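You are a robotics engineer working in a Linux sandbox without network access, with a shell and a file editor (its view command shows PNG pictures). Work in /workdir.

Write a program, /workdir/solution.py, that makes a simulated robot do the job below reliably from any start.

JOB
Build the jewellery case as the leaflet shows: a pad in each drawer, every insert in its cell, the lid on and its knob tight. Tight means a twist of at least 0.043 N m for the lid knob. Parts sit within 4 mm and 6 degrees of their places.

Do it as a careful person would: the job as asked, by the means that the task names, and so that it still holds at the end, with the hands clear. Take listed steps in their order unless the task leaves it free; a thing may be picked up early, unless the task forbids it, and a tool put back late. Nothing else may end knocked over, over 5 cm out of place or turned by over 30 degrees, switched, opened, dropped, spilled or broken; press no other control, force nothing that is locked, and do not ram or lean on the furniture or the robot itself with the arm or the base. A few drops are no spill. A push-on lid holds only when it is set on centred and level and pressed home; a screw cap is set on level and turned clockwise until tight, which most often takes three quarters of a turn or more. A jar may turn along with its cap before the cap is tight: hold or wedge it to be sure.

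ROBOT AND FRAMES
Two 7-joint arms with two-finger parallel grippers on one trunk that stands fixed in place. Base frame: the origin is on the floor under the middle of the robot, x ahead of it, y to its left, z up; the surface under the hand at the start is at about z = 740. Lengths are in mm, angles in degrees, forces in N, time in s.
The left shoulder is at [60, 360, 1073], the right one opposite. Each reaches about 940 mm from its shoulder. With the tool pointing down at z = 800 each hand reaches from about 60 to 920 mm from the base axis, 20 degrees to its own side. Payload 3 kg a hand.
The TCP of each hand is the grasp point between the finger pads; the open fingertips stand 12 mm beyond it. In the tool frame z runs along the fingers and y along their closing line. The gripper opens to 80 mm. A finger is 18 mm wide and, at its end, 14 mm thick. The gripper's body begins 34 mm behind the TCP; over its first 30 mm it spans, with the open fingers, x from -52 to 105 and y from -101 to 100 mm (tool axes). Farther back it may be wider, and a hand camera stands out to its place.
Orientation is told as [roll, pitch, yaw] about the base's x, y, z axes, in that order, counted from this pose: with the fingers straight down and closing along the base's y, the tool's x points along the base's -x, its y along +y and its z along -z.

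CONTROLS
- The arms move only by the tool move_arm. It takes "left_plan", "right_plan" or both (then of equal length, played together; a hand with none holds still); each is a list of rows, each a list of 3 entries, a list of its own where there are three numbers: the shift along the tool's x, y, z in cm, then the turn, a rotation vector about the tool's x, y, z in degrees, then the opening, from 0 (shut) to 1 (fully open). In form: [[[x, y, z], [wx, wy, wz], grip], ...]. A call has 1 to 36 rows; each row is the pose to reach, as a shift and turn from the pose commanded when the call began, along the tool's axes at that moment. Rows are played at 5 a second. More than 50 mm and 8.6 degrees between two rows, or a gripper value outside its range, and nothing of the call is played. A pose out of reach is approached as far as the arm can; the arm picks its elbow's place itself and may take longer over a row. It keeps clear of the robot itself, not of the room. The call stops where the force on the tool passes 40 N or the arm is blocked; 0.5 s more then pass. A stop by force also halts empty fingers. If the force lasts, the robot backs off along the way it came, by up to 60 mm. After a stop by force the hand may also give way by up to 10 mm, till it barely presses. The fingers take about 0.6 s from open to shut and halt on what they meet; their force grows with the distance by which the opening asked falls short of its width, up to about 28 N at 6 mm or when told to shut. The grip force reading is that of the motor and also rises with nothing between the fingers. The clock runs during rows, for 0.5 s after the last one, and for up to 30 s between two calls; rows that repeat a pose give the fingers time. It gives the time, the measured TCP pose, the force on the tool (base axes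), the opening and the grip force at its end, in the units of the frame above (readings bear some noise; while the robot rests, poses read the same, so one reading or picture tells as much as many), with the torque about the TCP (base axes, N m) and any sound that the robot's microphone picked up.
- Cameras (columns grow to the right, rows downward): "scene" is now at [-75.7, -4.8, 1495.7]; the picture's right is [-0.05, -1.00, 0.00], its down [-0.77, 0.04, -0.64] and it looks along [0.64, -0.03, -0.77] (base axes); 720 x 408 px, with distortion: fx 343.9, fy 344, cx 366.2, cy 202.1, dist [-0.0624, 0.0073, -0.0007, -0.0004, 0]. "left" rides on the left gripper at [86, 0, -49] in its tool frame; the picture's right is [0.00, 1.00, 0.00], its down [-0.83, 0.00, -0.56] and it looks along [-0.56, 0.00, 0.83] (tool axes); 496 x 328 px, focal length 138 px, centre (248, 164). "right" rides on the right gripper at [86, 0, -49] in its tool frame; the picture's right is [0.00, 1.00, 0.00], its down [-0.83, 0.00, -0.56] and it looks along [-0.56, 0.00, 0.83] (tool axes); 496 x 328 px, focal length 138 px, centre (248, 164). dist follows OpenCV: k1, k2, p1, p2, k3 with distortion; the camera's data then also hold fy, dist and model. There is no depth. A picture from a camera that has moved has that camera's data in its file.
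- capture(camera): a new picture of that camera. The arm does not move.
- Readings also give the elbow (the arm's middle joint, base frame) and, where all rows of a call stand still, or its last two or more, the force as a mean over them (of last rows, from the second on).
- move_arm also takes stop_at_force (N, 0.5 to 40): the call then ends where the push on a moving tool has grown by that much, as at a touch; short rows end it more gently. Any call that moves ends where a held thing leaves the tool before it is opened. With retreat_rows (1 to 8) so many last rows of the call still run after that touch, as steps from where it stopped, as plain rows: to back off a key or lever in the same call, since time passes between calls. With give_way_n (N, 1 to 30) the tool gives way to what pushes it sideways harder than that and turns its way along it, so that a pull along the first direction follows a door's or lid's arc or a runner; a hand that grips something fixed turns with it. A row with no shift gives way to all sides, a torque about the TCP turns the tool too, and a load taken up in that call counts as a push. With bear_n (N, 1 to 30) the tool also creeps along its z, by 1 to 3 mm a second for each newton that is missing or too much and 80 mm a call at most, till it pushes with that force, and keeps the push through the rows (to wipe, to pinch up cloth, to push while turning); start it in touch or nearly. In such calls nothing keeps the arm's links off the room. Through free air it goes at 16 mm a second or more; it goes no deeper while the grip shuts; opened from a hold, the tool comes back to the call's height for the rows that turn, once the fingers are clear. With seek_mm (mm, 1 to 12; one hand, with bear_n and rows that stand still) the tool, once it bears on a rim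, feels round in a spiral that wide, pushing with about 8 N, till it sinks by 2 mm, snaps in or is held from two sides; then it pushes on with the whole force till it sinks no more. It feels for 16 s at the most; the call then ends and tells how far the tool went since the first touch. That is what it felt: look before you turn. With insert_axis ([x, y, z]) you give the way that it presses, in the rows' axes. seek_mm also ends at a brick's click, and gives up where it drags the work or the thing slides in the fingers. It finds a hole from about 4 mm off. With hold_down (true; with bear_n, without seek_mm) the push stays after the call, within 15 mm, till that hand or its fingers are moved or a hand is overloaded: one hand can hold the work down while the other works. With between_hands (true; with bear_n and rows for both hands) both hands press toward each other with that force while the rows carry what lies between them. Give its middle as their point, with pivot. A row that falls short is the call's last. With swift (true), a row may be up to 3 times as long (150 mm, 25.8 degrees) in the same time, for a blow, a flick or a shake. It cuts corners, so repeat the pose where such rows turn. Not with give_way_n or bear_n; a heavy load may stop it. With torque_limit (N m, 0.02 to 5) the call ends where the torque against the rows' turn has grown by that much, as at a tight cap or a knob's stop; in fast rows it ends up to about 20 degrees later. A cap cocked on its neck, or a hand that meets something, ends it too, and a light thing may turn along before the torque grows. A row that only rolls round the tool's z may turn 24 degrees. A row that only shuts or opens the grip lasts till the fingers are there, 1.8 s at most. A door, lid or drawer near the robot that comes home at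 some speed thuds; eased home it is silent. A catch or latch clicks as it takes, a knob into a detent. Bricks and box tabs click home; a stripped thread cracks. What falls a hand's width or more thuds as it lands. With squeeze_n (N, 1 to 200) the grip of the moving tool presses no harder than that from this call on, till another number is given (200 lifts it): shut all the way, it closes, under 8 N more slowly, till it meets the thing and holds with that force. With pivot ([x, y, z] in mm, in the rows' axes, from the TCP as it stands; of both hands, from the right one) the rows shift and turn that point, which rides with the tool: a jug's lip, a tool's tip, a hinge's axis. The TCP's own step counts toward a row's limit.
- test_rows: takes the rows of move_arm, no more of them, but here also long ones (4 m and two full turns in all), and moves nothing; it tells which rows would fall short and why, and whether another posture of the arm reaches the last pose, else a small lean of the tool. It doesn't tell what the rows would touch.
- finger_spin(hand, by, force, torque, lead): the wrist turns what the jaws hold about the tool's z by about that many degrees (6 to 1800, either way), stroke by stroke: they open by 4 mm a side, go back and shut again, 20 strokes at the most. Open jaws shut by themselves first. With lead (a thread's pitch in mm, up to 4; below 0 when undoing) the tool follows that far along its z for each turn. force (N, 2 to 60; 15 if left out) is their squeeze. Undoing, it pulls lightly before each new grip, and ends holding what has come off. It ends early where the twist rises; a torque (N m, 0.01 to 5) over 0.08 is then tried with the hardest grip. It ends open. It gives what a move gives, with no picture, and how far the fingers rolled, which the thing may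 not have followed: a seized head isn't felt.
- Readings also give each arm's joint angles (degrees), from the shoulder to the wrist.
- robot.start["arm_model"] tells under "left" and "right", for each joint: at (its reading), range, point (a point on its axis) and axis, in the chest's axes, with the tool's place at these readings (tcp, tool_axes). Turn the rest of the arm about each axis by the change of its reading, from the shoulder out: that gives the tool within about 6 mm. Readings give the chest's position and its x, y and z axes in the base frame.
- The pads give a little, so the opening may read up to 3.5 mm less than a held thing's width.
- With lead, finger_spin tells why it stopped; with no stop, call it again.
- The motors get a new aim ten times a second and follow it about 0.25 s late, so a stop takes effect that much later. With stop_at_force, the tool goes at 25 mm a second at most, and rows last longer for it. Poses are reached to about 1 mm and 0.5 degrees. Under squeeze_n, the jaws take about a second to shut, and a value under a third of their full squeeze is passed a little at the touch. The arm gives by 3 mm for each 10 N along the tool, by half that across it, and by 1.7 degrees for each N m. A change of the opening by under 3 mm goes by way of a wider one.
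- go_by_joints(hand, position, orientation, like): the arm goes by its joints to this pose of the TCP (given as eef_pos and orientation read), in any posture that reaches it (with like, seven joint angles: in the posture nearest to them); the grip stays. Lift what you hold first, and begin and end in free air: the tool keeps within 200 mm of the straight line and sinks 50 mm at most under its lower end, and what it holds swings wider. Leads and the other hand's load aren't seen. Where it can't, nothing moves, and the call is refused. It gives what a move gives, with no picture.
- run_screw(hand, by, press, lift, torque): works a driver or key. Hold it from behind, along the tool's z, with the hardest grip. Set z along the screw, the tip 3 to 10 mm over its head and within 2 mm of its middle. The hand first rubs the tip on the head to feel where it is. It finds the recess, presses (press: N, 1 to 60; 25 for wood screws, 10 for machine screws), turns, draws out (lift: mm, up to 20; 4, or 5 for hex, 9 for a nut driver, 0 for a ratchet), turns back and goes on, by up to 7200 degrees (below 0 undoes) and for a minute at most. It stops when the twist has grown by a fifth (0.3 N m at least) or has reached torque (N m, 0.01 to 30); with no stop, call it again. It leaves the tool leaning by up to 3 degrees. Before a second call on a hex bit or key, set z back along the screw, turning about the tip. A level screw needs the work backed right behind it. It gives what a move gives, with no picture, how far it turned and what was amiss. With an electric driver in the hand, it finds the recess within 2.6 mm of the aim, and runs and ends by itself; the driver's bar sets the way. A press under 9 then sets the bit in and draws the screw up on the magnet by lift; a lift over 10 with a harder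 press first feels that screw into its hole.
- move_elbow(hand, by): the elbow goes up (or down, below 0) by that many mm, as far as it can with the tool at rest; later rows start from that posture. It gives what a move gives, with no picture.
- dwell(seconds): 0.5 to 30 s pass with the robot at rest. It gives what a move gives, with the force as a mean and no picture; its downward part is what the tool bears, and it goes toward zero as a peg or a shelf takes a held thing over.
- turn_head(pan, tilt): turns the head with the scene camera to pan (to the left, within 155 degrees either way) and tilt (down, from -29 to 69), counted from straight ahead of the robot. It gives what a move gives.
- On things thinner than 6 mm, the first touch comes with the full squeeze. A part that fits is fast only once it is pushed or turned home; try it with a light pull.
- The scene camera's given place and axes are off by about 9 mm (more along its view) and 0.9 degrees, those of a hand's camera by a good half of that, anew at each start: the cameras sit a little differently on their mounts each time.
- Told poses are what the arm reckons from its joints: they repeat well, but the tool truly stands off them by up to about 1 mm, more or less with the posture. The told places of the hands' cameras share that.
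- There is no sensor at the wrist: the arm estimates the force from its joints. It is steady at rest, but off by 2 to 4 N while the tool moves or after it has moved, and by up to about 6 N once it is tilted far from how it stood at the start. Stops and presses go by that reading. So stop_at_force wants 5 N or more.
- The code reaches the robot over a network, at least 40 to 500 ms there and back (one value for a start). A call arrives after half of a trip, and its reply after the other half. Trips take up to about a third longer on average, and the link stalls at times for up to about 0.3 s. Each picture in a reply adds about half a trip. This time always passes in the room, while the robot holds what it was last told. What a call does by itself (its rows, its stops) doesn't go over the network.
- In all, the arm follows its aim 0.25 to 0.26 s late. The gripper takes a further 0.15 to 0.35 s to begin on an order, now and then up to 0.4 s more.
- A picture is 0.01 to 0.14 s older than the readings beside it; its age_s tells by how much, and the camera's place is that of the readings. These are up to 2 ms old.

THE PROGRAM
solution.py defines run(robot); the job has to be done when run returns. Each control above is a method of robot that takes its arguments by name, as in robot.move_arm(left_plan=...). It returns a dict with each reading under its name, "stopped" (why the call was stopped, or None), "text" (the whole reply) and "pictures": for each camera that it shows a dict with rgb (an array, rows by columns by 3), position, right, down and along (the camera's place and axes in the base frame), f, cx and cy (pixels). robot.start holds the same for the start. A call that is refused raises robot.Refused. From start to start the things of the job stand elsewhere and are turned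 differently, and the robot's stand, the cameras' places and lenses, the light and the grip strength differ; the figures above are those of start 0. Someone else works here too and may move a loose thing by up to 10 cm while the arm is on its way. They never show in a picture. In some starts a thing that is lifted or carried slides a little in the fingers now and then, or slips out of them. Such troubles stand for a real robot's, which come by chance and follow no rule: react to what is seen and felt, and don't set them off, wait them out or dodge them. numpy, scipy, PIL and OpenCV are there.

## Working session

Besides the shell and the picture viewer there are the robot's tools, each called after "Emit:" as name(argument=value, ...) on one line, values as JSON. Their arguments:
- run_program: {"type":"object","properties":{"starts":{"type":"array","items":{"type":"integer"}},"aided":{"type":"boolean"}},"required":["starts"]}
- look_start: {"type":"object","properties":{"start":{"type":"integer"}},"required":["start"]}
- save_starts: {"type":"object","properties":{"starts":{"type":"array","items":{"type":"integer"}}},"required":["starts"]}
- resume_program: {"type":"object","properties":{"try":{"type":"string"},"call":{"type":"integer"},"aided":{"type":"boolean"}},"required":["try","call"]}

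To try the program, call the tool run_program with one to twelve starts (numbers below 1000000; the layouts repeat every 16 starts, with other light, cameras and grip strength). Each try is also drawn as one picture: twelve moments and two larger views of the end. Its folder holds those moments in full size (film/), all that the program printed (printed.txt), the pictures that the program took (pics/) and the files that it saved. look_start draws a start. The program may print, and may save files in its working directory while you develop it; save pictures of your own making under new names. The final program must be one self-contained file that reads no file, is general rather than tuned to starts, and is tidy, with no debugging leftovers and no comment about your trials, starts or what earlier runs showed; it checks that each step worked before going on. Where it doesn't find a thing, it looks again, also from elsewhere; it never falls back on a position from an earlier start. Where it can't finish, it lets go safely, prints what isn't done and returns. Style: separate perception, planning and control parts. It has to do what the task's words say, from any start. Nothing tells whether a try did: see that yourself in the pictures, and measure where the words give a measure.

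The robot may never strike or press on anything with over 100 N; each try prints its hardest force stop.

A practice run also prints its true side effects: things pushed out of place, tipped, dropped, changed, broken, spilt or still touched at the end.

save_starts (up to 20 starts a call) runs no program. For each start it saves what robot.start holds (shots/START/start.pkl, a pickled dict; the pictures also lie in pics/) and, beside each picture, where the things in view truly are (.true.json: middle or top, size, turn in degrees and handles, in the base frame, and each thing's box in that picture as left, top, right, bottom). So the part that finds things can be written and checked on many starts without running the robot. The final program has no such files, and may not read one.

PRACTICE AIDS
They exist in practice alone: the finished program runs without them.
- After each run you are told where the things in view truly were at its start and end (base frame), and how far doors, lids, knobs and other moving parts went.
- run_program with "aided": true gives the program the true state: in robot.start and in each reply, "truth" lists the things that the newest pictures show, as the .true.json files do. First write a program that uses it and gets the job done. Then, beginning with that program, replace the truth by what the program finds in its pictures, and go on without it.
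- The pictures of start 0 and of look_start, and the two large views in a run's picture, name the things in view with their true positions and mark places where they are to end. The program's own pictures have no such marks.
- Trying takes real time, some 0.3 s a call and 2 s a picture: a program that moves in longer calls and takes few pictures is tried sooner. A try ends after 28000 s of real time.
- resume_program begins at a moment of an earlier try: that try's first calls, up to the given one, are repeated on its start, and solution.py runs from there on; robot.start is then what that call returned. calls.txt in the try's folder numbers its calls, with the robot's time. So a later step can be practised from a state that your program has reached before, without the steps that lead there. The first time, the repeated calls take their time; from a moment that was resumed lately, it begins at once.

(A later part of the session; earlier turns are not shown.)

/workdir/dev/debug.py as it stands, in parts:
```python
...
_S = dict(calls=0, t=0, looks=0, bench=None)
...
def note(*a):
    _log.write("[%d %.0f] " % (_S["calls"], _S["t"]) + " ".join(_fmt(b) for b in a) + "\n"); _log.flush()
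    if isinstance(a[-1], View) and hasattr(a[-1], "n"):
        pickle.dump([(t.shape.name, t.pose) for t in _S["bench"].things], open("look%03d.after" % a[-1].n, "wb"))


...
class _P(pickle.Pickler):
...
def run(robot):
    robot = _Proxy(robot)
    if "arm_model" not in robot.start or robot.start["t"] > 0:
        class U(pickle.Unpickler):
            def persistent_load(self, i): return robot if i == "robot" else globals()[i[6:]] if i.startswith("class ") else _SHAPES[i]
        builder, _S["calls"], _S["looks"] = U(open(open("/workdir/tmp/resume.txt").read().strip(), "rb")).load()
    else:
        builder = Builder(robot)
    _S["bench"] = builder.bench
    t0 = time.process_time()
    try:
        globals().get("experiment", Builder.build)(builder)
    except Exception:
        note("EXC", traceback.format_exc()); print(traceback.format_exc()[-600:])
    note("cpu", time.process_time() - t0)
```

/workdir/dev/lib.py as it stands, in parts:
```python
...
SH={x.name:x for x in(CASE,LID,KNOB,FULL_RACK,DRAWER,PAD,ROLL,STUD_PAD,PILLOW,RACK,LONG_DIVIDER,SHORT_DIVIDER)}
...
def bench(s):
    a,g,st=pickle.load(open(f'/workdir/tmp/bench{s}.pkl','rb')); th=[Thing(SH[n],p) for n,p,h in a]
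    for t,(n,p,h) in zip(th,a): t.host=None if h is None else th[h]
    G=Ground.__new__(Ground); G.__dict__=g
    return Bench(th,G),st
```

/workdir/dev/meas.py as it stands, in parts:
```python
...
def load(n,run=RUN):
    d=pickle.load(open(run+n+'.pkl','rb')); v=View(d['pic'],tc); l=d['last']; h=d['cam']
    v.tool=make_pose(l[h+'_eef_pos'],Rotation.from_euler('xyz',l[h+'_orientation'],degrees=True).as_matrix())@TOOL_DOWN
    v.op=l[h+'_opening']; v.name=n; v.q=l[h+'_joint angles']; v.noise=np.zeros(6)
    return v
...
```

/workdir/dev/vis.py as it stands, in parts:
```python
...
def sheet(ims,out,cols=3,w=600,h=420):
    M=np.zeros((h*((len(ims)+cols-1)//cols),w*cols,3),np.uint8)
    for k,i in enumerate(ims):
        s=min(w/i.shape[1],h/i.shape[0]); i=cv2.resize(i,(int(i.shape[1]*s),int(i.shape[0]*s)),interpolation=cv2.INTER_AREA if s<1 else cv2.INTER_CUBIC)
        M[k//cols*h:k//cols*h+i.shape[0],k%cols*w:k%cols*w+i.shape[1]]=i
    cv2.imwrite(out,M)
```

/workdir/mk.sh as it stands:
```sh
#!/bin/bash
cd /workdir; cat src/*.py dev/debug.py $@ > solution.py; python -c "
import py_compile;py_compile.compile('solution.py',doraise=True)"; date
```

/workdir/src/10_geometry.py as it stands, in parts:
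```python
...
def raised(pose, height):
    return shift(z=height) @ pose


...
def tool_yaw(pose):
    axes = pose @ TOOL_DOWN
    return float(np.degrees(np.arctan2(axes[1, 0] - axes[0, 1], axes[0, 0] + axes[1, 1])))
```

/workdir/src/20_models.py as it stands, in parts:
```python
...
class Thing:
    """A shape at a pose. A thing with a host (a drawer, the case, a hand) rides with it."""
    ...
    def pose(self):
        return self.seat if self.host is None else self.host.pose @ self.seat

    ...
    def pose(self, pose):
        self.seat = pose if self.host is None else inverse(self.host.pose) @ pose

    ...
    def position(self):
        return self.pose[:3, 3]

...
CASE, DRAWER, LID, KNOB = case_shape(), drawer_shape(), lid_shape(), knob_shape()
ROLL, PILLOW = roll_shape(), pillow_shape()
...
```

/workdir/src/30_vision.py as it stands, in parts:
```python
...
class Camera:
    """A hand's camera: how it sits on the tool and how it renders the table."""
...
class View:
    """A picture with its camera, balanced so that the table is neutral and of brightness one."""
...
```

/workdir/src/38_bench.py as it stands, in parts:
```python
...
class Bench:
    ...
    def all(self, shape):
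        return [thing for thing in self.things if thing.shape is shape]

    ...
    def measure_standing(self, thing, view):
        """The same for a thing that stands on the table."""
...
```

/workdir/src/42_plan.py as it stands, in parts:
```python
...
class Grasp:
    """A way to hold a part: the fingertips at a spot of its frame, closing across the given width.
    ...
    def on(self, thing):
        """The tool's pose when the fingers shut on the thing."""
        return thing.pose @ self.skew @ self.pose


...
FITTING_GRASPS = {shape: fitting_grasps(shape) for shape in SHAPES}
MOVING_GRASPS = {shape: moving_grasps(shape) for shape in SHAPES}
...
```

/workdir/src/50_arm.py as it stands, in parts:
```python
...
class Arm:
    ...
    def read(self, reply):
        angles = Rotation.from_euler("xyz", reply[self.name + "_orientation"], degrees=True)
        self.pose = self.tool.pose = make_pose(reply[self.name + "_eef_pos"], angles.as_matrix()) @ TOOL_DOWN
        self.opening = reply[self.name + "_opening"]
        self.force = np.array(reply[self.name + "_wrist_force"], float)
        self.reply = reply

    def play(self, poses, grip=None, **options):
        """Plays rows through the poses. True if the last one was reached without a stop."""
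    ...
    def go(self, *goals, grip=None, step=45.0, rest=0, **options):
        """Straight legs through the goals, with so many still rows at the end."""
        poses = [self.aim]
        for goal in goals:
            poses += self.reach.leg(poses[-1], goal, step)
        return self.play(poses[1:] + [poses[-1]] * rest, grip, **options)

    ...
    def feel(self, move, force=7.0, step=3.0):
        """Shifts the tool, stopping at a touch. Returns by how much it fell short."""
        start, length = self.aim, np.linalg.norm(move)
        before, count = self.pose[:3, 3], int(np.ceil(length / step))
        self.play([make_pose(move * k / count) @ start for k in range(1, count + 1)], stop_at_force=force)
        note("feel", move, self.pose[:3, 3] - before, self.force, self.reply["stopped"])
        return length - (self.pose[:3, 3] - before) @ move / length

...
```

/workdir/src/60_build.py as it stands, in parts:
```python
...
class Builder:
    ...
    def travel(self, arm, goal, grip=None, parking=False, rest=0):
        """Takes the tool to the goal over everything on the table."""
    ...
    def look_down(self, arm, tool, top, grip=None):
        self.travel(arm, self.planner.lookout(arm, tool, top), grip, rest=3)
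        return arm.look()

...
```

```bash
cd /workdir && cat runs/008_start6/log.txt; ls runs/008_start6 | head -30
```

```text
[22 45] CHECKPOINT
[22 45] site 14 6.04 ([445.32 -11.55],105.97)
[22 45] aside drawer pad (2.92,left,[700. 275.])
[26 80] standing drawer pad 1.00 [-0.68  0.78 -0.   -0.    0.   -0.42] v10
[28 84] feel [ -0.1    0.44 -17.98] [ -0.7   0.1 -18.8] [0.5 2.3 0.9] None
[29 85] grip drawer pad 44.20 45.00 45.30
[31 92] feel [ -0.   -0.  -10.3] [ -0.2   0.3 -10.1] [-0.3  0.   2.9] None
[33 94] CHECKPOINT
[33 94] fill a pad in a drawer (0.00,left,[617.14 228.39 740.  ])
[35 96] standing drawer pad 1.00 [-0.53  0.04 -0.    0.    0.    0.09] v11
[37 100] feel [  0.59   0.01 -12.6 ] [  1.2  -0.6 -12.4] [ 0.1  0.7 -0.1] None
[38 102] grip drawer pad 43.90 45 45.20
[40 105] measure drawer 0.72 [-0.43  0.76 -0.08 -0.   -0.   -0.88] v12
[40 105] measure drawer pad 1.00 [-0.26 -1.16  0.33  0.05  0.1  -0.03] v12
[40 105] measure drawer pad 1.00 [-0.21 -1.35  0.   -0.   -0.    0.02] v12
[42 109] arrive [0.75 0.17 0.51]
[43 112] arrive [0.54 0.57 0.54]
[44 114] arrive [0.13 1.04 0.54]
[45 117] arrive [0.19 0.35 0.34]
[46 119] arrive [0.28 0.08 1.  ]
[47 121] feel [ -0.    0.  -10.5] [ -0.2  -0.3 -10. ] [0.5 1.6 1.4] None
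[51 126] measure drawer 0.47 [-0.24 -0.93 -0.14 -0.    0.    0.81] v13
[51 126] measure drawer pad 0.00 [ 0.  0.  0.  0.  0. -0.] v13
[51 126] CHECKPOINT
[51 126] fill a pad in a drawer (0.00,left,[700. 275. 740.])
[53 130] standing drawer pad 1.00 [-0.16  0.34 -0.   -0.    0.   -0.06] v14
[55 133] feel [  0.39  -0.18 -12.5 ] [  0.1  -0.7 -12.8] [-0.1  1.1  1. ] None
[56 135] grip drawer pad 43.90 45 44.90
[58 138] measure drawer 0.70 [ 0.45 -0.47 -0.04  0.   -0.    0.01] v15
[58 138] measure drawer pad 0.93 [-0.56 -0.62  0.6  -0.14  0.88  0.14] v15
[58 138] measure drawer pad 0.89 [-0.29 -0.85  0.    0.   -0.    0.32] v15
[60 141] arrive [0.54 0.47 0.08]
[61 144] arrive [0.89 0.61 0.28]
[62 146] arrive [0.53 0.28 0.5 ]
[63 149] arrive [0.24 0.25 0.44]
[64 150] feel [ -0.   -0.  -10.5] [  0.3  -0.2 -10.8] [1.1 2.2 0.6] None
[68 154] measure drawer 0.55 [ 0.46 -1.27 -0.06 -0.   -0.   -0.56] v16
[68 154] measure drawer pad 1.00 [-0.   -0.53  0.34 -0.15  0.16  0.25] v16
[68 154] CHECKPOINT
[68 154] fill a pad in a drawer None
[68 154] aside drawer pad None
[70 158] standing drawer pad 1.00 [ 0.23  0.42 -0.    0.   -0.    0.21] v17
[72 162] feel [-0. -0. -9.] [ 0.  -0.1 -5.2] [0.9 1.5 0.3] stopped in row 5 (left hand): the force on the tool changed by as much as was asked; the commanded pose now lies on the row's line, as far along as the tool got
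[73 164] drag [673.8 100.  767.9] [3.4 0.6 5. ] None
[74 165] aside drawer pad (0.82,left,[685. 110.])
[76 170] standing drawer pad 0.19 [ 0.   -8.42  0.   -0.   -0.   -0.06] v18
[76 170] search drawer pad ([691.3   94.77 740.  ])
[76 170] aside drawer pad (1.83,left,[685. 110.])
[78 172] standing drawer pad 0.98 [ 0.06 -0.59 -0.    0.    0.   -0.04] v19
[80 176] feel [  0.28  -1.02 -15.35] [  0.4  -0.8 -15.1] [1.3 1.3 0.9] None
[81 177] grip drawer pad 44.20 45.00 44.70
[83 181] feel [ -0.   -0.  -10.3] [ 0.3 -0.1 -7.5] [-0.1  1.3  5.7] None
[85 184] fill a pad in a drawer (0.00,left,[685. 110. 740.])
[87 186] standing drawer pad 1.00 [ 0.23  0.95 -0.    0.    0.    0.36] v20
[89 189] feel [  0.83  -0.96 -10.5 ] [  1.1  -1.  -10.5] [0.1 1.3 1.8] None
[90 191] grip drawer pad 43.90 45 44.90
[92 194] measure drawer 0.80 [-0.14 -1.26 -0.03 -0.    0.    0.32] v21
[92 194] measure drawer pad 1.00 [-0.3  -0.76  0.07  0.   -0.39 -0.19] v21
[92 194] measure drawer pad 1.00 [-0.33 -0.78  0.    0.   -0.   -0.18] v21
[94 198] arrive [1.2  0.97 1.83]
[95 200] arrive [0.74 0.38 0.33]
[96 202] arrive [0.49 0.38 0.67]
[97 205] arrive [0.25 0.25 0.14]
[98 207] feel [ -0.   -0.  -10.5] [ -0.3   0.1 -10.5] [1.  2.2 1.4] None
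[102 211] measure drawer 0.65 [ 0.75 -1.08 -0.03  0.    0.   -0.4 ] v22
[102 211] measure drawer pad 1.00 [ 0.01  0.63 -0.4   0.18  0.32  0.5 ] v22
[102 211] CHECKPOINT
[102 211] fill a drawer in its bay (0.40,left,[364.08 300.6  739.92])
[104 215] standing drawer 0.68 [ 0.02 -0.07 -0.   -0.    0.    0.07] v23
[106 218] feel [  1.78   0.54 -15.24] [  2.2   0.4 -15.3] [2.  0.2 1.5] None
[107 220] grip drawer 47.60 50.40 44.60
[109 224] measure case 0.76 [-0.59  0.82  0.08  0.    0.    0.05] v24
[109 224] measure drawer 0.76 [-0.34  3.75 -0.78  0.06  0.44  0.35] v24
[109 224] measure drawer 0.75 [ 0.16  1.79  0.   -0.    0.   -0.01] v24
[111 229] arrive [0.37 0.49 2.18]
[112 231] arrive [0.5  0.61 0.35]
[113 234] arrive [0.46 0.49 0.48]
[114 236] arrive [0.42 0.25 0.55]
[115 238] arrive [0.53 0.65 1.26]
[116 245] feel [-65.17 -18.72  -0.4 ] [-64.4 -18.9  -0.9] [1.8 2.5 0.1] None
[121 253] feel [-60.07 -17.25   0.  ] [-59.9 -17.2   1. ] [1.6 2.5 0.5] None
[125 257] measure case 0.88 [ 0.17  0.3   0.47  0.    0.   -0.38] v25
[125 257] measure drawer 0.50 [-0.18  1.34  0.55 -0.82 -0.05 -0.17] v25
[125 257] CHECKPOINT
[125 257] fill a drawer in its bay (0.40,left,[490.35 277.88 739.9 ])
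[127 263] standing drawer 0.60 [-1.1   0.59 -0.   -0.   -0.    0.96] v26
[129 266] feel [  1.38   0.26 -14.86] [  1.2  -0.1 -14.7] [-0.4  2.   0.6] None
[130 268] grip drawer 47.60 50.40 44.80
[132 274] measure case 0.58 [ 0.26  0.47 -0.06  0.    0.    0.3 ] v27
[132 274] measure drawer 0.75 [ 1.2   1.96 -0.06 -0.44 -0.52 -0.05] v27
[132 274] measure drawer 0.69 [ 0.37  2.07  0.   -0.    0.   -0.18] v27
[134 278] arrive [0.46 0.42 2.42]
[135 280] arrive [0.81 0.1  1.29]
[136 283] arrive [0.53 0.14 0.66]
[137 285] arrive [0.23 0.17 0.29]
[138 292] feel [-65.19 -18.62  -0.4 ] [-65.5 -19.2  -0.8] [ 1.2  1.2 -0.1] None
[143 300] feel [-60.1  -17.16   0.  ] [-60.  -17.   -0.1] [1.8 1.5 1.4] None
[147 304] measure case 0.92 [ 0.08 -0.62  0.27  0.   -0.   -0.06] v28
[147 304] measure drawer 0.40 [-0.08  1.11  0.39 -0.66 -0.03  0.06] v28
[147 304] CHECKPOINT
[147 304] fill a drawer in its bay (0.40,left,[433.26 159.83 739.94])
[150 310] standing drawer 0.61 [ 0.34  0.75 -0.   -0.   -0.   -0.25] v29
[152 313] feel [  0.52   0.43 -14.63] [  0.2  -0.2 -14.2] [0.9 1.3 1.5] None
[153 315] grip drawer 47.60 50.40 45.10
[156 322] measure case 0.69 [-1.3  -0.26 -0.03  0.   -0.    0.68] v30
[156 322] measure drawer 0.76 [-0.4   1.57 -0.5  -0.63 -0.14  0.11] v30
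[156 322] measure drawer 0.59 [-0.16  1.71  0.   -0.   -0.   -0.27] v30
[158 326] arrive [0.72 0.74 2.5 ]
[159 329] arrive [0.6  0.93 0.3 ]
[160 331] arrive [0.21 0.83 0.5 ]
[161 334] arrive [0.58 0.39 0.44]
[162 336] arrive [0.29 1.   0.65]
[163 342] feel [-64.99 -19.33  -0.4 ] [-64.5 -19.8  -0.6] [1.4 1.1 1.9] None
[168 351] feel [-59.91 -17.82   0.  ] [-59.7 -17.4  -0.1] [2.3 1.4 0.2] None
[172 355] measure case 0.90 [ 1.35  0.15  0.28  0.    0.   -0.99] v31
[172 355] measure drawer 0.38 [ 0.21  1.9   0.75 -1.16  0.05  0.21] v31
[172 355] CHECKPOINT
[172 355] fill the long divider (0.00,left,[476.71 460.27 745.  ])
[175 362] measure rack 0.86 [ 0.17 -0.3   0.   -0.   -0.   -0.11] v32
[175 362] measure long divider 1.00 [ 0.    0.17  0.   -0.02  0.    0.22] v32
[177 365] feel [  2.55   0.46 -16.  ] [  3.2   0.5 -15.7] [1.7 0.8 0.4] None
[178 366] grip long divider 1.30 2.40 44.90
[180 371] measure case 0.92 [-0.67  0.96 -0.33 -0.    0.    0.3 ] v33
[180 371] measure long divider 0.97 [-0.92 -0.33 -0.14  0.1  -0.03  0.05] v33
[180 371] measure long divider 1.00 [-0.71 -0.4  -0.    0.   -0.    0.03] v33
[182 375] arrive [0.53 0.89 2.06]
[183 377] arrive [0.82 0.67 1.  ]
[184 380] arrive [0.39 0.31 0.77]
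[185 382] arrive [0.39 0.47 0.47]
[186 385] arrive [0.74 0.51 0.72]
[187 386] feel [ -0.  -0. -36.] [-0.2  0.3 -5.9] [-0.1  0.8  0.8] stopped in row 4 (left hand): the force on the tool changed by as much as was asked; the commanded pose now lies on the row's line, as far along as the tool got
[191 391] measure case 0.96 [-0.19  0.06 -0.03  0.    0.    0.07] v34
[191 391] measure long divider 0.69 [ 0.   -0.05 -0.    0.02  0.   -0.03] v34
[191 391] CHECKPOINT
[191 391] fill a short divider (0.00,left,[479.22 428.06 745.  ])
[193 395] measure rack 0.95 [-0.33 -0.    0.    0.   -0.    0.49] v35
[193 395] measure short divider 0.00 [-0.    0.19  0.   -0.02  0.   -0.02] v35
[195 398] feel [  1.65  -0.25 -19.6 ] [  2.    0.1 -19.6] [0.1 0.9 1.8] None
[196 400] grip short divider 1.30 2.40 45.20
[199 407] measure case 0.76 [ 0.5  -0.73  0.04  0.   -0.   -0.01] v36
[199 407] measure short divider 1.00 [ 0.06 -0.22  0.05  0.2   0.07  0.21] v36
[199 407] measure short divider 1.00 [ 0.02 -0.26 -0.    0.    0.    0.24] v36
[201 411] arrive [0.39 0.56 0.77]
[202 413] arrive [0.74 0.98 0.64]
[203 416] arrive [0.52 0.32 0.27]
[204 418] arrive [0.35 0.38 0.39]
[205 421] arrive [0.27 0.8  0.26]
[206 424] feel [ -0.  -0. -36.] [ -0.3   0.6 -33.5] [-0.6  1.6  5.3] None
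[210 429] measure case 0.81 [-0.23  0.31 -0.09  0.   -0.   -0.04] v37
[210 429] measure short divider 0.74 [-0.    0.22  0.01 -0.11 -0.    0.05] v37
[210 429] CHECKPOINT
[210 429] fill a short divider (0.00,left,[481.41 396.13 745.  ])
[213 436] measure rack 0.98 [-0.02  0.49  0.    0.   -0.    0.03] v38
[213 436] measure short divider 0.00 [ 0.    0.15  0.   -0.02 -0.    0.06] v38
[215 440] feel [  1.43  -0.46 -19.6 ] [  1.3  -0.6 -20. ] [0.9 0.7 2.2] None
[216 441] grip short divider 1.30 2.40 44.70
[219 448] measure case 0.79 [ 0.1  -0.12  0.18  0.    0.   -0.02] v39
[219 448] measure short divider 0.91 [ 0.2  -0.22  0.18  0.03  0.2   0.23] v39
[219 448] measure short divider 0.91 [ 0.16 -0.24  0.    0.    0.    0.21] v39
[221 452] arrive [0.7  0.61 0.9 ]
[222 455] arrive [0.29 0.18 0.28]
[223 458] feel [ -0.  -0. -36.] [  0.3  -0.2 -33.4] [1.  2.1 1.5] stopped in row 15 (left hand): the force on the tool changed by as much as was asked; the commanded pose now lies on the row's line, as far along as the tool got
[227 463] measure case 0.86 [-0.01 -0.29  0.13  0.   -0.   -0.04] v40
[227 463] measure short divider 0.79 [ 0.47  0.5   0.07 -0.26  0.27  0.05] v40
[227 463] CHECKPOINT
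[227 463] fill a ring roll (0.00,right,[ 341.53 -294.3   740.  ])
[230 470] standing ring roll 1.00 [-0.07 -0.32 -0.    0.   -0.   -0.04] v41
[232 474] feel [  2.13  -0.   -14.2 ] [  2.3  -0.2 -14.5] [-1.3  0.6 -0.7] None
[233 476] grip ring roll 47.30 48.10 45.40
[235 480] measure case 0.71 [-0.63 -0.04 -0.62  0.    0.    0.13] v42
[235 480] measure ring roll 0.53 [-0.31  0.4   0.38 -0.05 -0.05  0.03] v42
[235 480] measure ring roll 0.53 [-0.    0.8   0.   -0.   -0.    0.02] v42
[237 484] arrive [2.44 0.59 0.43]
[238 486] arrive [0.41 0.32 0.33]
[239 489] arrive [0.41 0.13 0.17]
[240 491] arrive [0.3  0.15 0.27]
[241 493] feel [ -0.   -0.  -10.5] [-0.5 -0.5 -6.4] [ 0.7  0.8 -1. ] stopped in row 5 (right hand): the force on the tool changed by as much as was asked; the commanded pose now lies on the row's line, as far along as the tool got
[245 497] measure case 0.74 [-0.34 -0.33 -0.28  0.    0.    0.19] v43
[245 497] measure ring roll 0.12 [ 1.29  0.01 -0.17 -0.    0.3   0.  ] v43
[245 497] CHECKPOINT
[245 497] fill a ring roll None
[245 497] aside ring roll (0.40,right,[ 400. -385.])
[249 508] standing ring roll 0.81 [-0.89 -0.31 -0.   -0.   -0.    2.32] v44
[251 512] feel [ -0.95  -0.75 -19.8 ] [ -0.2  -1.5 -20. ] [-0.5  2.  -0.7] None
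[252 513] grip ring roll 14.30 14.50 45.00
[254 517] feel [ -0.   -0.  -10.3] [ 0.4 -0.4 -9.8] [ 0.   1.5 -0.4] None
[256 519] fill a ring roll (0.00,right,[ 400. -385.  740.])
[258 524] standing ring roll 1.00 [-0.59 -1.48 -0.   -0.   -0.    0.63] v45
[260 527] feel [ -1.43   0.03 -14.2 ] [ -1.1   0.  -14.5] [0.5 3.1 0. ] None
[261 529] grip ring roll 47.30 48.10 45.00
[263 533] measure case 0.97 [ 0.38  0.52 -0.08 -0.    0.   -0.06] v46
[263 533] measure ring roll 0.97 [-0.    0.05  1.41 -0.12  0.23 -0.35] v46
[263 533] measure ring roll 0.89 [ 0.17 -1.59  0.    0.   -0.   -0.22] v46
[265 536] arrive [0.83 0.12 0.48]
[266 539] arrive [0.19 0.89 0.17]
[267 541] arrive [0.03 0.07 0.22]
[268 543] feel [ -0.   -0.  -10.5] [ 0.2 -0.2 -5. ] [-0.9  0.6  0. ] stopped in row 5 (right hand): the force on the tool changed by as much as was asked; the commanded pose now lies on the row's line, as far along as the tool got
[272 547] measure case 0.98 [ 0.22 -0.26  0.19 -0.    0.    0.02] v47
[272 547] measure ring roll 0.14 [-0.4   0.08  0.05 -0.   -0.1   0.05] v47
[272 547] CHECKPOINT
[272 547] fill a ring roll None
[272 547] aside ring roll (3.92,right,[ 640. -400.])
[274 553] standing ring roll 1.00 [-0.37  0.2  -0.    0.    0.    1.06] v48
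[276 556] feel [  0.71   0.47 -18.41] [  0.5   0.9 -18.3] [ 0.4  2.1 -2.2] None
[277 557] grip ring roll 14.30 14.50 44.70
[279 563] feel [ -0.   -0.  -10.3] [ 0.5 -0.3 -8.8] [-3.2  1.8  3.3] None
[281 565] fill a ring roll (0.00,right,[ 640. -400.  740.])
[283 569] standing ring roll 1.00 [-0.63 -0.33 -0.   -0.   -0.   -1.09] v49
[285 572] feel [  1.12   0.1  -12.5 ] [  1.4  -0.3 -11.9] [-0.1  2.9  0.1] None
[286 574] grip ring roll 47.30 48.10 45.50
[288 579] measure case 0.97 [-0.27  0.06 -0.25 -0.    0.   -0.02] v50
[288 579] measure ring roll 1.00 [-0.14 -2.32 -0.9   0.69  0.06 -0.33] v50
[288 579] measure ring roll 1.00 [ 0.1  -1.05  0.    0.    0.    0.05] v50
[290 582] arrive [0.62 0.44 0.68]
[291 585] arrive [0.44 0.27 0.32]
[292 587] arrive [0.82 0.34 0.58]
[293 590] arrive [0.32 0.49 0.95]
[294 592] arrive [0.22 0.34 0.18]
[295 594] feel [ -0.   -0.  -10.5] [  0.2  -0.4 -10.9] [-0.1  0.8 -0.5] None
[299 598] measure case 0.97 [ 0.18 -0.08  0.05 -0.    0.   -0.  ] v51
[299 598] measure ring roll 0.00 [ 0.  0.  0. -0. -0.  0.] v51
[299 598] CHECKPOINT
[299 598] fill a stud pad (0.00,right,[ 712.34 -320.48  740.  ])
[301 602] standing stud pad 1.00 [-1.22 -0.42 -0.    0.    0.    0.08] v52
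[303 605] feel [  1.35   0.73 -11.6 ] [  2.1   1.1 -11.5] [-0.6  1.5 -1.5] None
[304 607] grip stud pad 45.00 45.70 44.80
[306 611] measure case 0.90 [-0.07  0.04  0.26  0.    0.    0.03] v53
[306 611] measure stud pad 1.00 [ 0.63  0.23 -0.33 -0.31  0.27 -0.14] v53
[306 611] measure stud pad 1.00 [ 0.23  0.29 -0.   -0.    0.   -0.03] v53
[308 615] arrive [0.89 0.66 0.76]
[309 617] arrive [0.34 0.22 0.24]
[310 620] arrive [0.18 0.08 0.4 ]
[311 621] feel [ -0.   -0.  -10.5] [  0.3   0.2 -10.9] [ 0.3  2.9 -2.1] None
[315 626] measure case 0.95 [ 0.15  0.06  0.22  0.    0.   -0.04] v54
[315 626] measure stud pad 0.80 [-0.46 -0.32  1.57  0.11 -0.07  0.68] v54
[315 626] CHECKPOINT
[315 626] fill a stud pad (0.52,right,[703.46 -13.13 740.  ])
[317 631] standing stud pad 1.00 [ 0.39  0.16 -0.   -0.    0.   -0.09] v55
[319 634] feel [  0.57   0.98 -11.4 ] [  0.4   1.7 -10.7] [-1.3  1.8 -1.5] None
[320 636] grip stud pad 47.60 47.90 44.90
[322 639] measure case 0.96 [ 0.13 -0.05 -0.09 -0.    0.    0.03] v56
[322 639] measure stud pad 1.00 [ 0.2  -0.17  0.58  0.59  0.06 -0.22] v56
[322 639] measure stud pad 1.00 [ 0.17 -0.91  0.    0.   -0.   -0.14] v56
[324 643] arrive [0.09 0.2  0.23]
[325 644] feel [  0.   -0.  -10.5] [ -0.3   0.4 -11.3] [-1.4  1.6 -0.9] None
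[329 648] measure case 0.98 [-0.01 -0.25 -0.04 -0.   -0.   -0.04] v57
[329 648] measure stud pad 0.86 [ 0.26  1.52  1.78 -0.13  0.22  0.22] v57
[329 648] CHECKPOINT
[329 648] fill a watch pillow (0.00,left,[ 376.68 -210.25  740.  ])
[333 659] standing watch pillow 0.76 [ 0.92 -1.41 -0.   -0.    0.   89.78] v58
[333 659] fill a watch pillow (0.00,left,[ 377.23 -208.67  740.  ])
[335 664] standing watch pillow 0.67 [ 4.37  0.57 -0.   -0.   -0.   90.12] v59
[335 664] fill a watch pillow (0.00,left,[ 374.12 -211.78  740.  ])
[337 668] standing watch pillow 0.88 [ 0.12  2.47 -0.   -0.   -0.   -0.09] v60
[339 672] feel [  3.65  -1.26 -17.4 ] [  4.1  -1.2 -18. ] [1.7 1.4 0.7] None
[340 674] grip watch pillow 21.60 46.30 45.20
[340 674] EXC Traceback (most recent call last):
  File "solution.py", line 1628, in run
    globals().get("experiment", Builder.build)(builder)
    ~~~~~~~~~~~~~~~~~~~~~~~~~~~~~~~~~~~~~~~~~~^^^^^^^^^
  File "solution.py", line 1549, in build
    self.fill(place)
    ~~~~~~~~~^^^^^^^
  File "solution.py", line 1537, in fill
    elif self.pick(plan):
         ~~~~~~~~~^^^^^^
  File "solution.py", line 1411, in pick
    raise Trouble(f"the fingers missed the {thing.shape.name}")
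<run_path>.Trouble: the fingers missed the watch pillow

[340 674] cpu 31.19
calls.txt
film
film.png
log.txt
look000.pkl
look001.pkl
look002.pkl
look003.pkl
look004.pkl
look005.pkl
look006.pkl
look007.pkl
look008.pkl
look009.pkl
look010.after
look010.pkl
look011.after
look011.pkl
look012.after
look012.pkl
look013.after
look013.pkl
look014.after
look014.pkl
look015.after
look015.pkl
look016.after
look016.pkl
look017.after
look017.pkl
```

View /workdir/runs/008_start6/film.png

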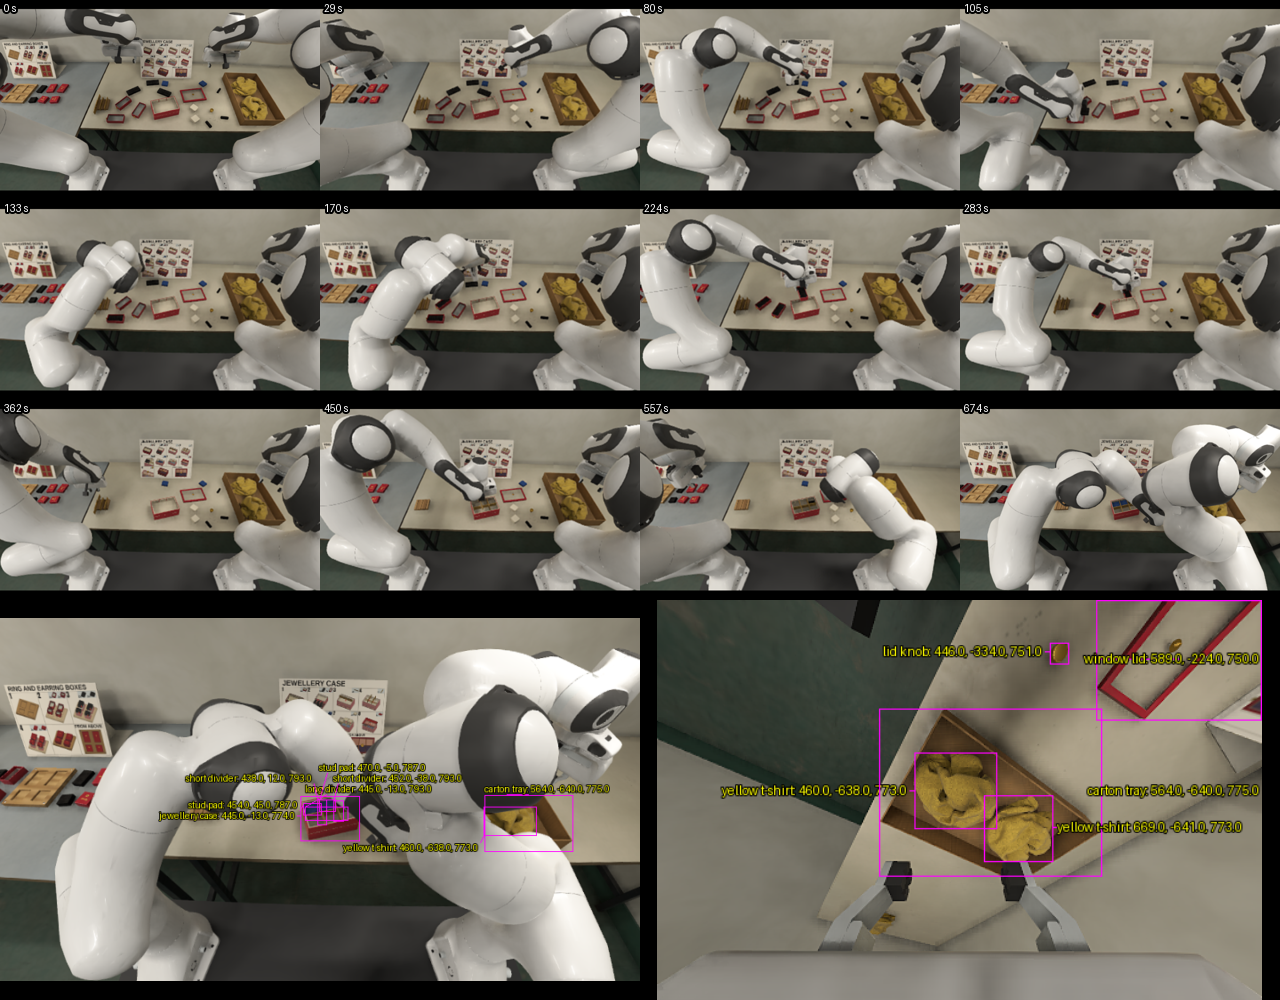

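```bash
cd /workdir && cat runs/008_start5/log.txt | grep -v arrive | cut -c1-170; cat dev/vis.py; cat tmp/mont.py tmp/crop.py; ls runs/008_start6/film; cat runs/008_start6/printed.txt
```

```text
[22 45] CHECKPOINT
[22 45] site 14 7.58 ([480. 100.],75.00)
[22 45] aside drawer pad (1.75,right,[ 610. -145.])
[25 77] standing drawer pad 1.00 [ 0.76  0.82 -0.    0.   -0.    0.01] v10
[27 80] feel [  0.88  -0.63 -17.68] [  1.2  -0.8 -17.6] [-2.3 -0.8 -1.4] None
[28 82] grip drawer pad 44.40 45.00 28.40
[30 86] feel [ -0.   -0.  -10.3] [  0.1  -0.3 -10.1] [-1.8 -0.7  0.8] None
[32 89] aside watch pillow (1.31,left,[640. 305.])
[35 97] standing watch pillow 0.76 [-0.9  -1.21  0.   -0.   -0.   -1.74] v11
[37 101] feel [  0.59  -0.38 -24.85] [  1.1  -0.9 -24.3] [ 0.   0.6 -0.4] None
[38 103] grip watch pillow 24.50 46.30 29.20
[38 103] EXC Traceback (most recent call last):
  File "solution.py", line 1628, in run
    globals().get("experiment", Builder.build)(builder)
    ~~~~~~~~~~~~~~~~~~~~~~~~~~~~~~~~~~~~~~~~~~^^^^^^^^^
  File "solution.py", line 1545, in build
    self.set_up_case()
    ~~~~~~~~~~~~~~~~^^
  File "solution.py", line 1523, in set_up_case
    self.move_aside(thing, [Thing(CASE_ROOM, site)] + [Thing(LANE, site)] * with_lane, onward)
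    ~~~~~~~~~~~~~~~^^^^^^^^^^^^^^^^^^^^^^^^^^^^^^^^^^^^^^^^^^^^^^^^^^^^^^^^^^^^^^^^^^^^^^^^^^^
  File "solution.py", line 1455, in move_aside
    elif self.pick(plan):
         ~~~~~~~~~^^^^^^
  File "solution.py", line 1411, in pick
    raise Trouble(f"the fingers missed the {thing.shape.name}")
<run_path>.Trouble: the fingers missed the watch pillow

[38 103] cpu 25.30
import pickle
np.set_printoptions(precision=2,suppress=True,linewidth=200)
def overlay(view,things,others=(),sc=3,crop=True,reach=2):
    im=np.clip(view.image*140,0,255).astype(np.uint8)[:,:,::-1]
    im=cv2.resize(im,None,fx=sc,fy=sc,interpolation=cv2.INTER_CUBIC); allp=[]
    for t in things:
        e=Edges(view,t,[o for o in list(things)+list(others) if o is not t]).search(reach)
        p=view.project(apply(t.pose,e.points)); r=e.residuals(); allp.append(p)
        for q,rr,w in zip(p,r,e.weights):
            col=(0,255,0) if abs(rr)<0.5 and w>.1 else (0,255,255) if abs(rr)<0.9 and w>.1 else (255,0,255)
            cv2.circle(im,tuple(int(v) for v in np.round(((q+.5)*sc-.5)*16)),16,col,-1,cv2.LINE_AA,4)
    allp=np.concatenate(allp) if allp else np.zeros((0,2))
    if crop and len(allp):
        a=np.maximum(allp.min(0)-12,0).astype(int)*sc; b=(allp.max(0)+12).astype(int)*sc
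        im=im[a[1]:b[1],a[0]:b[0]]
    return im
def sheet(ims,out,cols=3,w=600,h=420):
    M=np.zeros((h*((len(ims)+cols-1)//cols),w*cols,3),np.uint8)
    for k,i in enumerate(ims):
        s=min(w/i.shape[1],h/i.shape[0]); i=cv2.resize(i,(int(i.shape[1]*s),int(i.shape[0]*s)),interpolation=cv2.INTER_AREA if s<1 else cv2.INTER_CUBIC)
        M[k//cols*h:k//cols*h+i.shape[0],k%cols*w:k%cols*w+i.shape[1]]=i
    cv2.imwrite(out,M)
import sys
from PIL import Image
out,sc,cols=sys.argv[1],float(sys.argv[2]),int(sys.argv[3])
ims=[Image.open(f).convert('RGB') for f in sys.argv[4:]]
ims=[i.resize((int(i.width*sc),int(i.height*sc)),Image.BICUBIC) for i in ims]
w=max(i.width for i in ims);h=max(i.height for i in ims)
M=Image.new('RGB',(w*cols,h*((len(ims)+cols-1)//cols)))
for k,i in enumerate(ims): M.paste(i,((k%cols)*w,(k//cols)*h))
M.save(out)
import sys
from PIL import Image
out,cols=sys.argv[1],int(sys.argv[2]); W=1800//cols
ims=[]
for a in sys.argv[3:]:
    f,x,y,w,h=a.split(','); x,y,w,h=map(int,(x,y,w,h))
    ims.append(Image.open(f).convert('RGB').crop((x,y,x+w,y+h)).resize((W,int(W*h/w)),Image.BICUBIC))
h=max(i.height for i in ims)
M=Image.new('RGB',(W*cols,h*((len(ims)+cols-1)//cols)))
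for k,i in enumerate(ims): M.paste(i,((k%cols)*W,(k//cols)*h))
M.save(out)
00_0s.png
01_29s.png
02_80s.png
03_105s.png
04_133s.png
05_170s.png
06_224s.png
07_283s.png
08_362s.png
09_450s.png
10_557s.png
11_674s.png
Traceback (most recent call last):
  File "solution.py", line 1628, in run
    globals().get("experiment", Builder.build)(builder)
    ~~~~~~~~~~~~~~~~~~~~~~~~~~~~~~~~~~~~~~~~~~^^^^^^^^^
  File "solution.py", line 1549, in build
    self.fill(place)
    ~~~~~~~~~^^^^^^^
  File "solution.py", line 1537, in fill
    elif self.pick(plan):
         ~~~~~~~~~^^^^^^
  File "solution.py", line 1411, in pick
    raise Trouble(f"the fingers missed the {thing.shape.name}")
<run_path>.Trouble: the fingers missed the watch pillow
```

```bash
cd /workdir && cat >> dev/lib.py <<'E'
def look(run,n,after=False):
    d=pickle.load(open(f'/workdir/runs/{run}/look{n:03d}.pkl','rb'))
    c=Camera.__new__(Camera); c.__dict__=d['cam']
    v=View(d['pic'],c,d['pose'],d['op']); v.raw=d
    th=pickle.load(open(f'/workdir/runs/{run}/look{n:03d}.after','rb')) if after else d['things']
    return v,[Thing(SH[a],p) for a,p in th]
def raw(v,sc=1): return cv2.resize(np.asarray(v.raw['pic']['rgb'])[:,:,2::-1].copy(),None,fx=sc,fy=sc,interpolation=cv2.INTER_CUBIC)
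E
cat > tmp/a1.py <<'E'
exec(open('/workdir/dev/lib.py').read())
ims=[]
for n in (58,59,60,57,51,31):
    v,th=look('008_start6',n,True)
    ims.append(raw(v,2)[:560,140:852])
sheet(ims,'tmp/o.png',3,640,504)
E
python tmp/a1.py
```

```text
(no output)
```

View /workdir/tmp/o.png

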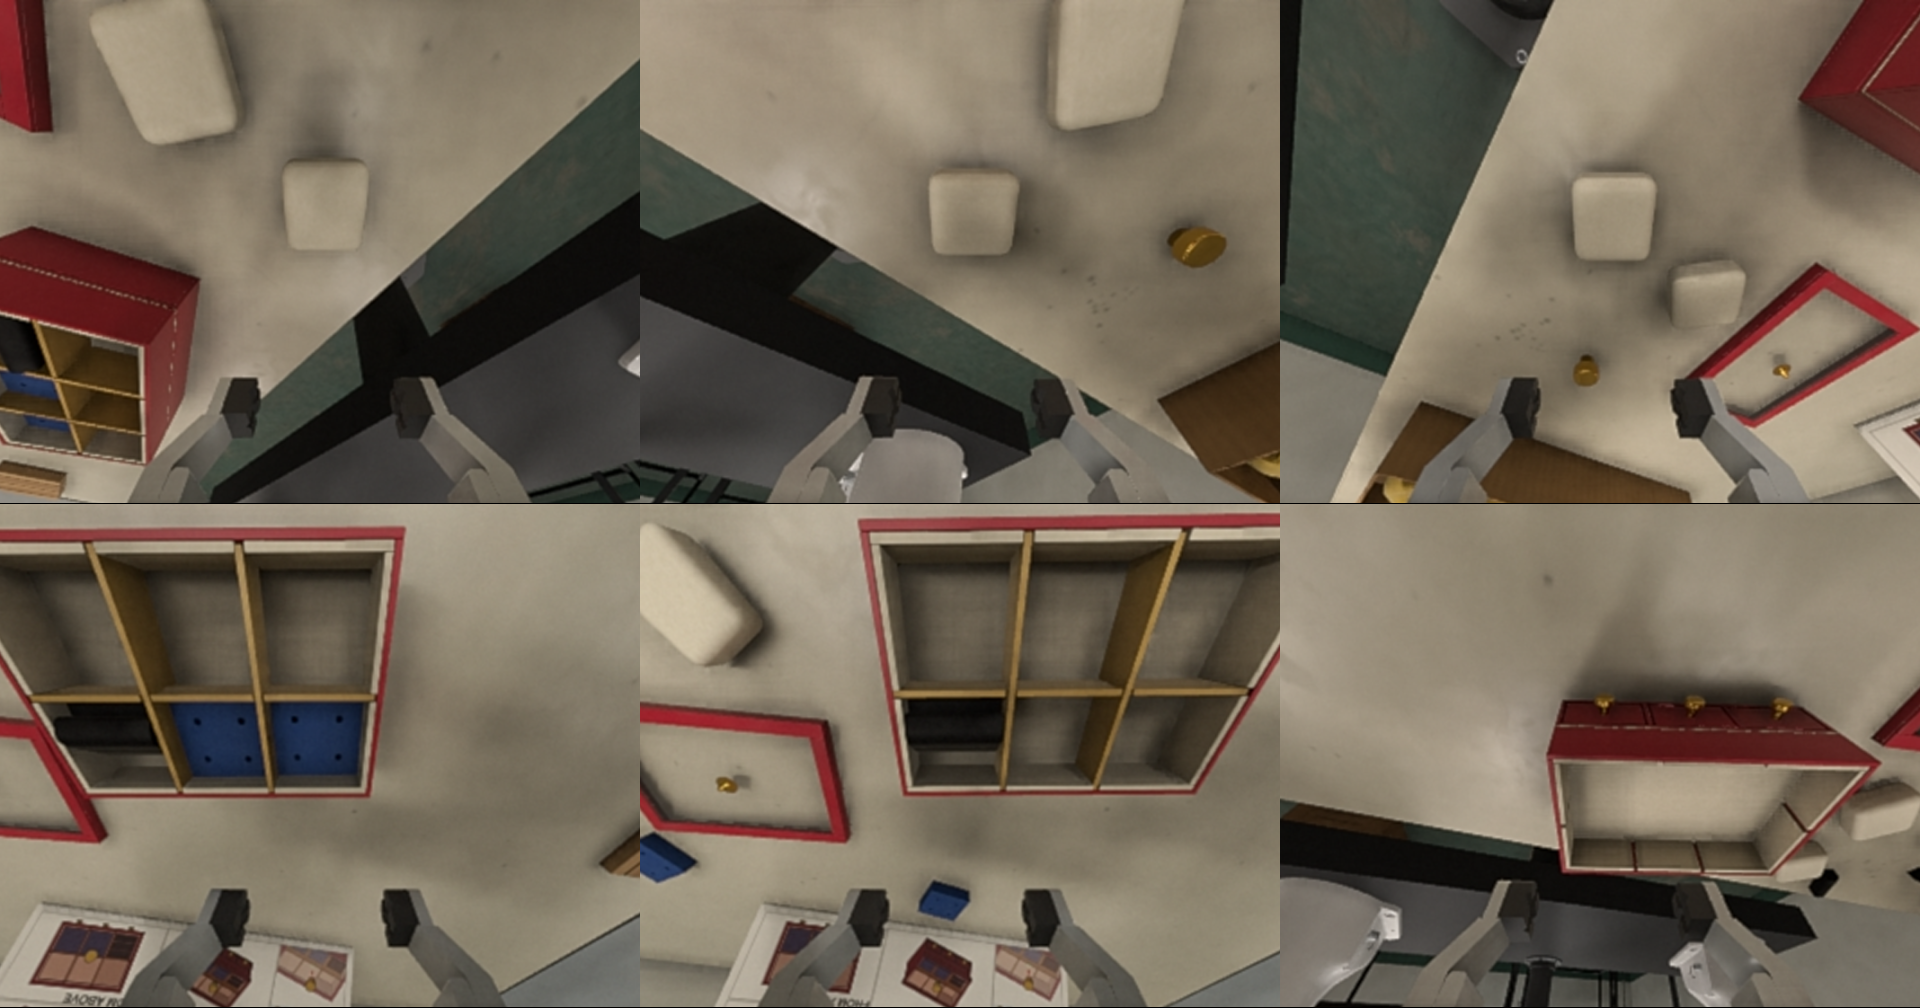

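```bash
cd /workdir && python - <<'E'
s=open('dev/debug.py').read()
s=s.replace('''U(open(open("/workdir/tmp/resume.txt").read().strip(), "rb")).load()''','''U(open("/workdir/runs/" + RESUME + ".pkl", "rb")).load()''')
open('dev/debug.py','w').write(s)
E
cat > dev/x1.py <<'E'

RESUME = "008_start2/state22"
def squeeze_test(b, arm, thing, grasp, forces):
    view = b.look_down(arm, grasp.on(thing), thing.position[2] + thing.shape.height, max(grasp.opening, 40))
    note("truth", [(t["name"], t.get("turn")) for t in (_S["reply"].get("truth") or []) if thing.shape.name[-5:] in t["name"]] if isinstance(_S["reply"].get("truth"), list) else _S["reply"].get("truth"))
    if thing.shape is not PILLOW: b.bench.measure_standing(thing, view)
    goal = grasp.on(thing)
    b.travel(arm, raised(goal, 30), grasp.opening + 6, rest=1)
    arm.feel(goal[:3, 3] - arm.pose[:3, 3], 8, 5)
    for f in forces:
        arm.play([arm.aim], 0, squeeze_n=f); a = arm.opening; t = _S["t"]
        arm.play([arm.aim] * 4)
        note("squeeze", thing, tool_yaw(arm.pose), f, a, arm.opening, arm.reply[arm.name + "_gripper_force"])
    arm.play([arm.aim], grasp.opening + 6, squeeze_n=forces[0])
    note("open", arm.opening)
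    arm.go(raised(arm.aim, 40))

def experiment(b):
    for thing in b.bench.all(PILLOW):
        for yaws in ((0, 180), (90, 270)):
            picks = b.planner.picks(thing, [Grasp((0, 0, 12), y, 48) for y in yaws])
            if picks: squeeze_test(b, picks[0].arm, thing, picks[0].grasp, (1, 2, 3, 5, 8, 12))
    for thing, forces in zip(b.bench.all(DRAWER), ((3, 5, 8, 10, 12, 14, 16, 18, 20, 23, 26), (8,), (12,))):
        picks = b.planner.picks(thing, FITTING_GRASPS[DRAWER]) or b.planner.picks(thing, MOVING_GRASPS[DRAWER])
        note(picks[0].grasp.tips, picks[0].grasp.width)
        squeeze_test(b, picks[0].arm, thing, picks[0].grasp, forces)
E
./mk.sh dev/x1.py; sed -n 18,26p runs/008_start2/calls.txt | cut -c1-150
```

```text
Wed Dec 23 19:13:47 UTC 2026
18 34.0 s capture
19 38.2 s move_arm
20 38.2 s capture
21 42.4 s move_arm
22 42.5 s capture
23 69.5 s move_arm
24 73.5 s move_arm
25 73.6 s capture
26 75.2 s move_arm
```

Emit:
resume_program(try="008_start2", call=22, aided=true)

```text
start 2: the program ran to its end; ended at 219 s after 118 calls; force stops 0; side effects: jc drawer1 broken; picture: runs/009_start2/film.png
truly, at the start (base frame, mm): jewellery case middle [752.0, 15.0, 774.0], turned 171.0 degrees; small drawer middle [496.0, 66.0, 755.0], turned 115.0 degrees; drawer pad middle [630.0, 166.0, 748.0], turned -90.0 degrees; small drawer middle [501.0, 194.0, 755.0], turned -88.0 degrees; drawer pad middle [575.0, -124.0, 748.0], turned 152.0 degrees; small drawer middle [539.0, 297.0, 755.0], turned -97.0 degrees; drawer pad middle [802.0, 175.0, 748.0], turned 140.0 degrees; long divider middle [667.0, 429.0, 759.0], turned -3.0 degrees; short divider middle [665.0, 397.0, 759.0], turned -3.0 degrees; short divider middle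 [663.0, 365.0, 759.0], turned -3.0 degrees; ring roll middle [449.0, -491.0, 748.0], turned -78.0 degrees; ring roll middle [767.0, -393.0, 748.0], turned -104.0 degrees; ring roll middle [441.0, -195.0, 748.0], turned 121.0 degrees; watch pillow middle [607.0, -427.0, 753.0], turned 170.0 degrees; stud pad middle [451.0, -35.0, 748.0], turned 33.0 degrees; watch pillow middle [547.0, -255.0, 753.0], turned -99.0 degrees
truly, at the end (base frame, mm): jewellery case middle [752.0, 15.0, 774.0], turned 171.0 degrees; small drawer middle [496.0, 66.0, 755.0], turned 115.0 degrees; drawer pad middle [630.0, 166.0, 748.0], turned -90.0 degrees; small drawer middle [501.0, 194.0, 755.0], turned -88.0 degrees; drawer pad middle [575.0, -124.0, 748.0], turned 152.0 degrees; small drawer middle [539.0, 296.0, 755.0], turned -97.0 degrees; drawer pad middle [802.0, 175.0, 748.0], turned 140.0 degrees; long divider middle [667.0, 429.0, 759.0], turned -3.0 degrees; short divider middle [665.0, 397.0, 759.0], turned -3.0 degrees; short divider middle [663.0, 365.0, 759.0], turned -3.0 degrees; ring roll middle [449.0, -491.0, 748.0], turned -78.0 degrees; ring roll middle [767.0, -393.0, 748.0], turned -104.0 degrees; ring roll middle [441.0, -195.0, 748.0], turned 121.0 degrees; watch pillow middle [606.0, -425.0, 753.0], turned 168.0 degrees; stud pad middle [451.0, -35.0, 748.0], turned 33.0 degrees; watch pillow middle [547.0, -256.0, 753.0], turned -100.0 degrees
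```

```bash
cd /workdir; grep -v "feel\|truth" runs/009_start2/log.txt | cut -c1-200; grep truth runs/009_start2/log.txt | head -1 | cut -c1-1500
```

```text
[28 55] squeeze watch pillow 80.10 1 45.20 45.10 1.30
[30 57] squeeze watch pillow 80.10 2 44.90 41.00 1.60
[32 60] squeeze watch pillow 80.10 3 38.10 34.00 3.80
[34 62] squeeze watch pillow 80.10 5 34.00 34.00 3.80
[36 65] squeeze watch pillow 80.10 8 32.00 31.30 6.40
[38 67] squeeze watch pillow 80.10 12 29.10 28.40 9.60
[39 68] open 65.50
[45 80] STOPPED stopped in row 1 (right hand): the held thing left the tool; the commanded pose is now the measured one
[46 82] squeeze watch pillow 170.20 1 45.20 45.10 1.10
[48 84] squeeze watch pillow 170.20 2 45.20 45.20 2.00
[50 86] squeeze watch pillow 170.20 3 45.20 45.20 2.70
[52 88] squeeze watch pillow 170.20 5 41.00 37.20 3.40
[54 92] squeeze watch pillow 170.20 8 33.20 32.60 6.80
[56 94] squeeze watch pillow 170.20 12 31.50 31.50 7.70
[57 95] open 64.40
[64 108] STOPPED stopped in row 4 (right hand): the held thing left the tool; the commanded pose is now the measured one
[64 108] squeeze watch pillow 78.70 1 48.10 42.80 1.50
[66 110] squeeze watch pillow 78.70 2 38.80 38.80 3.70
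[68 112] squeeze watch pillow 78.70 3 38.90 38.90 2.70
[70 115] squeeze watch pillow 78.70 5 35.90 35.90 3.80
[72 118] squeeze watch pillow 78.70 8 34.20 34.20 4.60
[74 121] squeeze watch pillow 78.70 12 31.10 30.30 9.80
[75 122] open 65.30
[82 135] squeeze watch pillow -11.60 1 44.20 44.40 2.60
[84 137] squeeze watch pillow -11.60 2 44.20 44.40 2.40
[86 139] squeeze watch pillow -11.60 3 44.40 44.40 1.90
[88 143] squeeze watch pillow -11.60 5 39.10 33.80 3.70
[90 145] squeeze watch pillow -11.60 8 31.80 31.10 6.60
[92 148] squeeze watch pillow -11.60 12 28.60 28.40 9.50
[93 149] open 65.50
[94 150] 18 50.40
[97 157] standing drawer 0.71 [-0.08  0.38 -0.   -0.    0.   -0.32] v14
[101 166] squeeze drawer -155.71 3 47.90 48.50 5.60
[103 169] squeeze drawer -155.71 5 48.50 48.50 5.40
[105 171] squeeze drawer -155.71 8 48.50 48.50 5.40
[107 173] squeeze drawer -155.71 10 48.30 48.30 7.00
[109 176] squeeze drawer -155.71 12 47.90 47.90 10.70
[111 178] squeeze drawer -155.71 14 47.90 47.90 11.00
[113 181] squeeze drawer -155.71 16 47.40 47.40 15.10
[115 183] squeeze drawer -155.71 18 46.90 46.90 15.30
[116 185] SOUND heard: crack
[117 186] squeeze drawer -155.71 20 45.10 45.10 16.90
[119 189] squeeze drawer -155.71 23 43.50 42.70 19.60
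[121 191] squeeze drawer -155.71 26 41.00 40.10 22.10
[122 192] open 67.20
[123 193] 18 50.40
[126 199] standing drawer 0.75 [ 0.47  0.07 -0.   -0.   -0.   -0.27] v15
[130 206] squeeze drawer -7.99 8 49.10 49.10 9.10
[131 207] open 67.20
[132 208] 18 50.40
[134 210] standing drawer 0.70 [ 0.7  -0.05 -0.   -0.   -0.    0.27] v16
[138 218] squeeze drawer 1.61 12 49.00 49.00 10.50
[139 219] open 67.80
[140 219] cpu 0.62
[24 47] truth ((watch pillow,None),(watch pillow,None))
```

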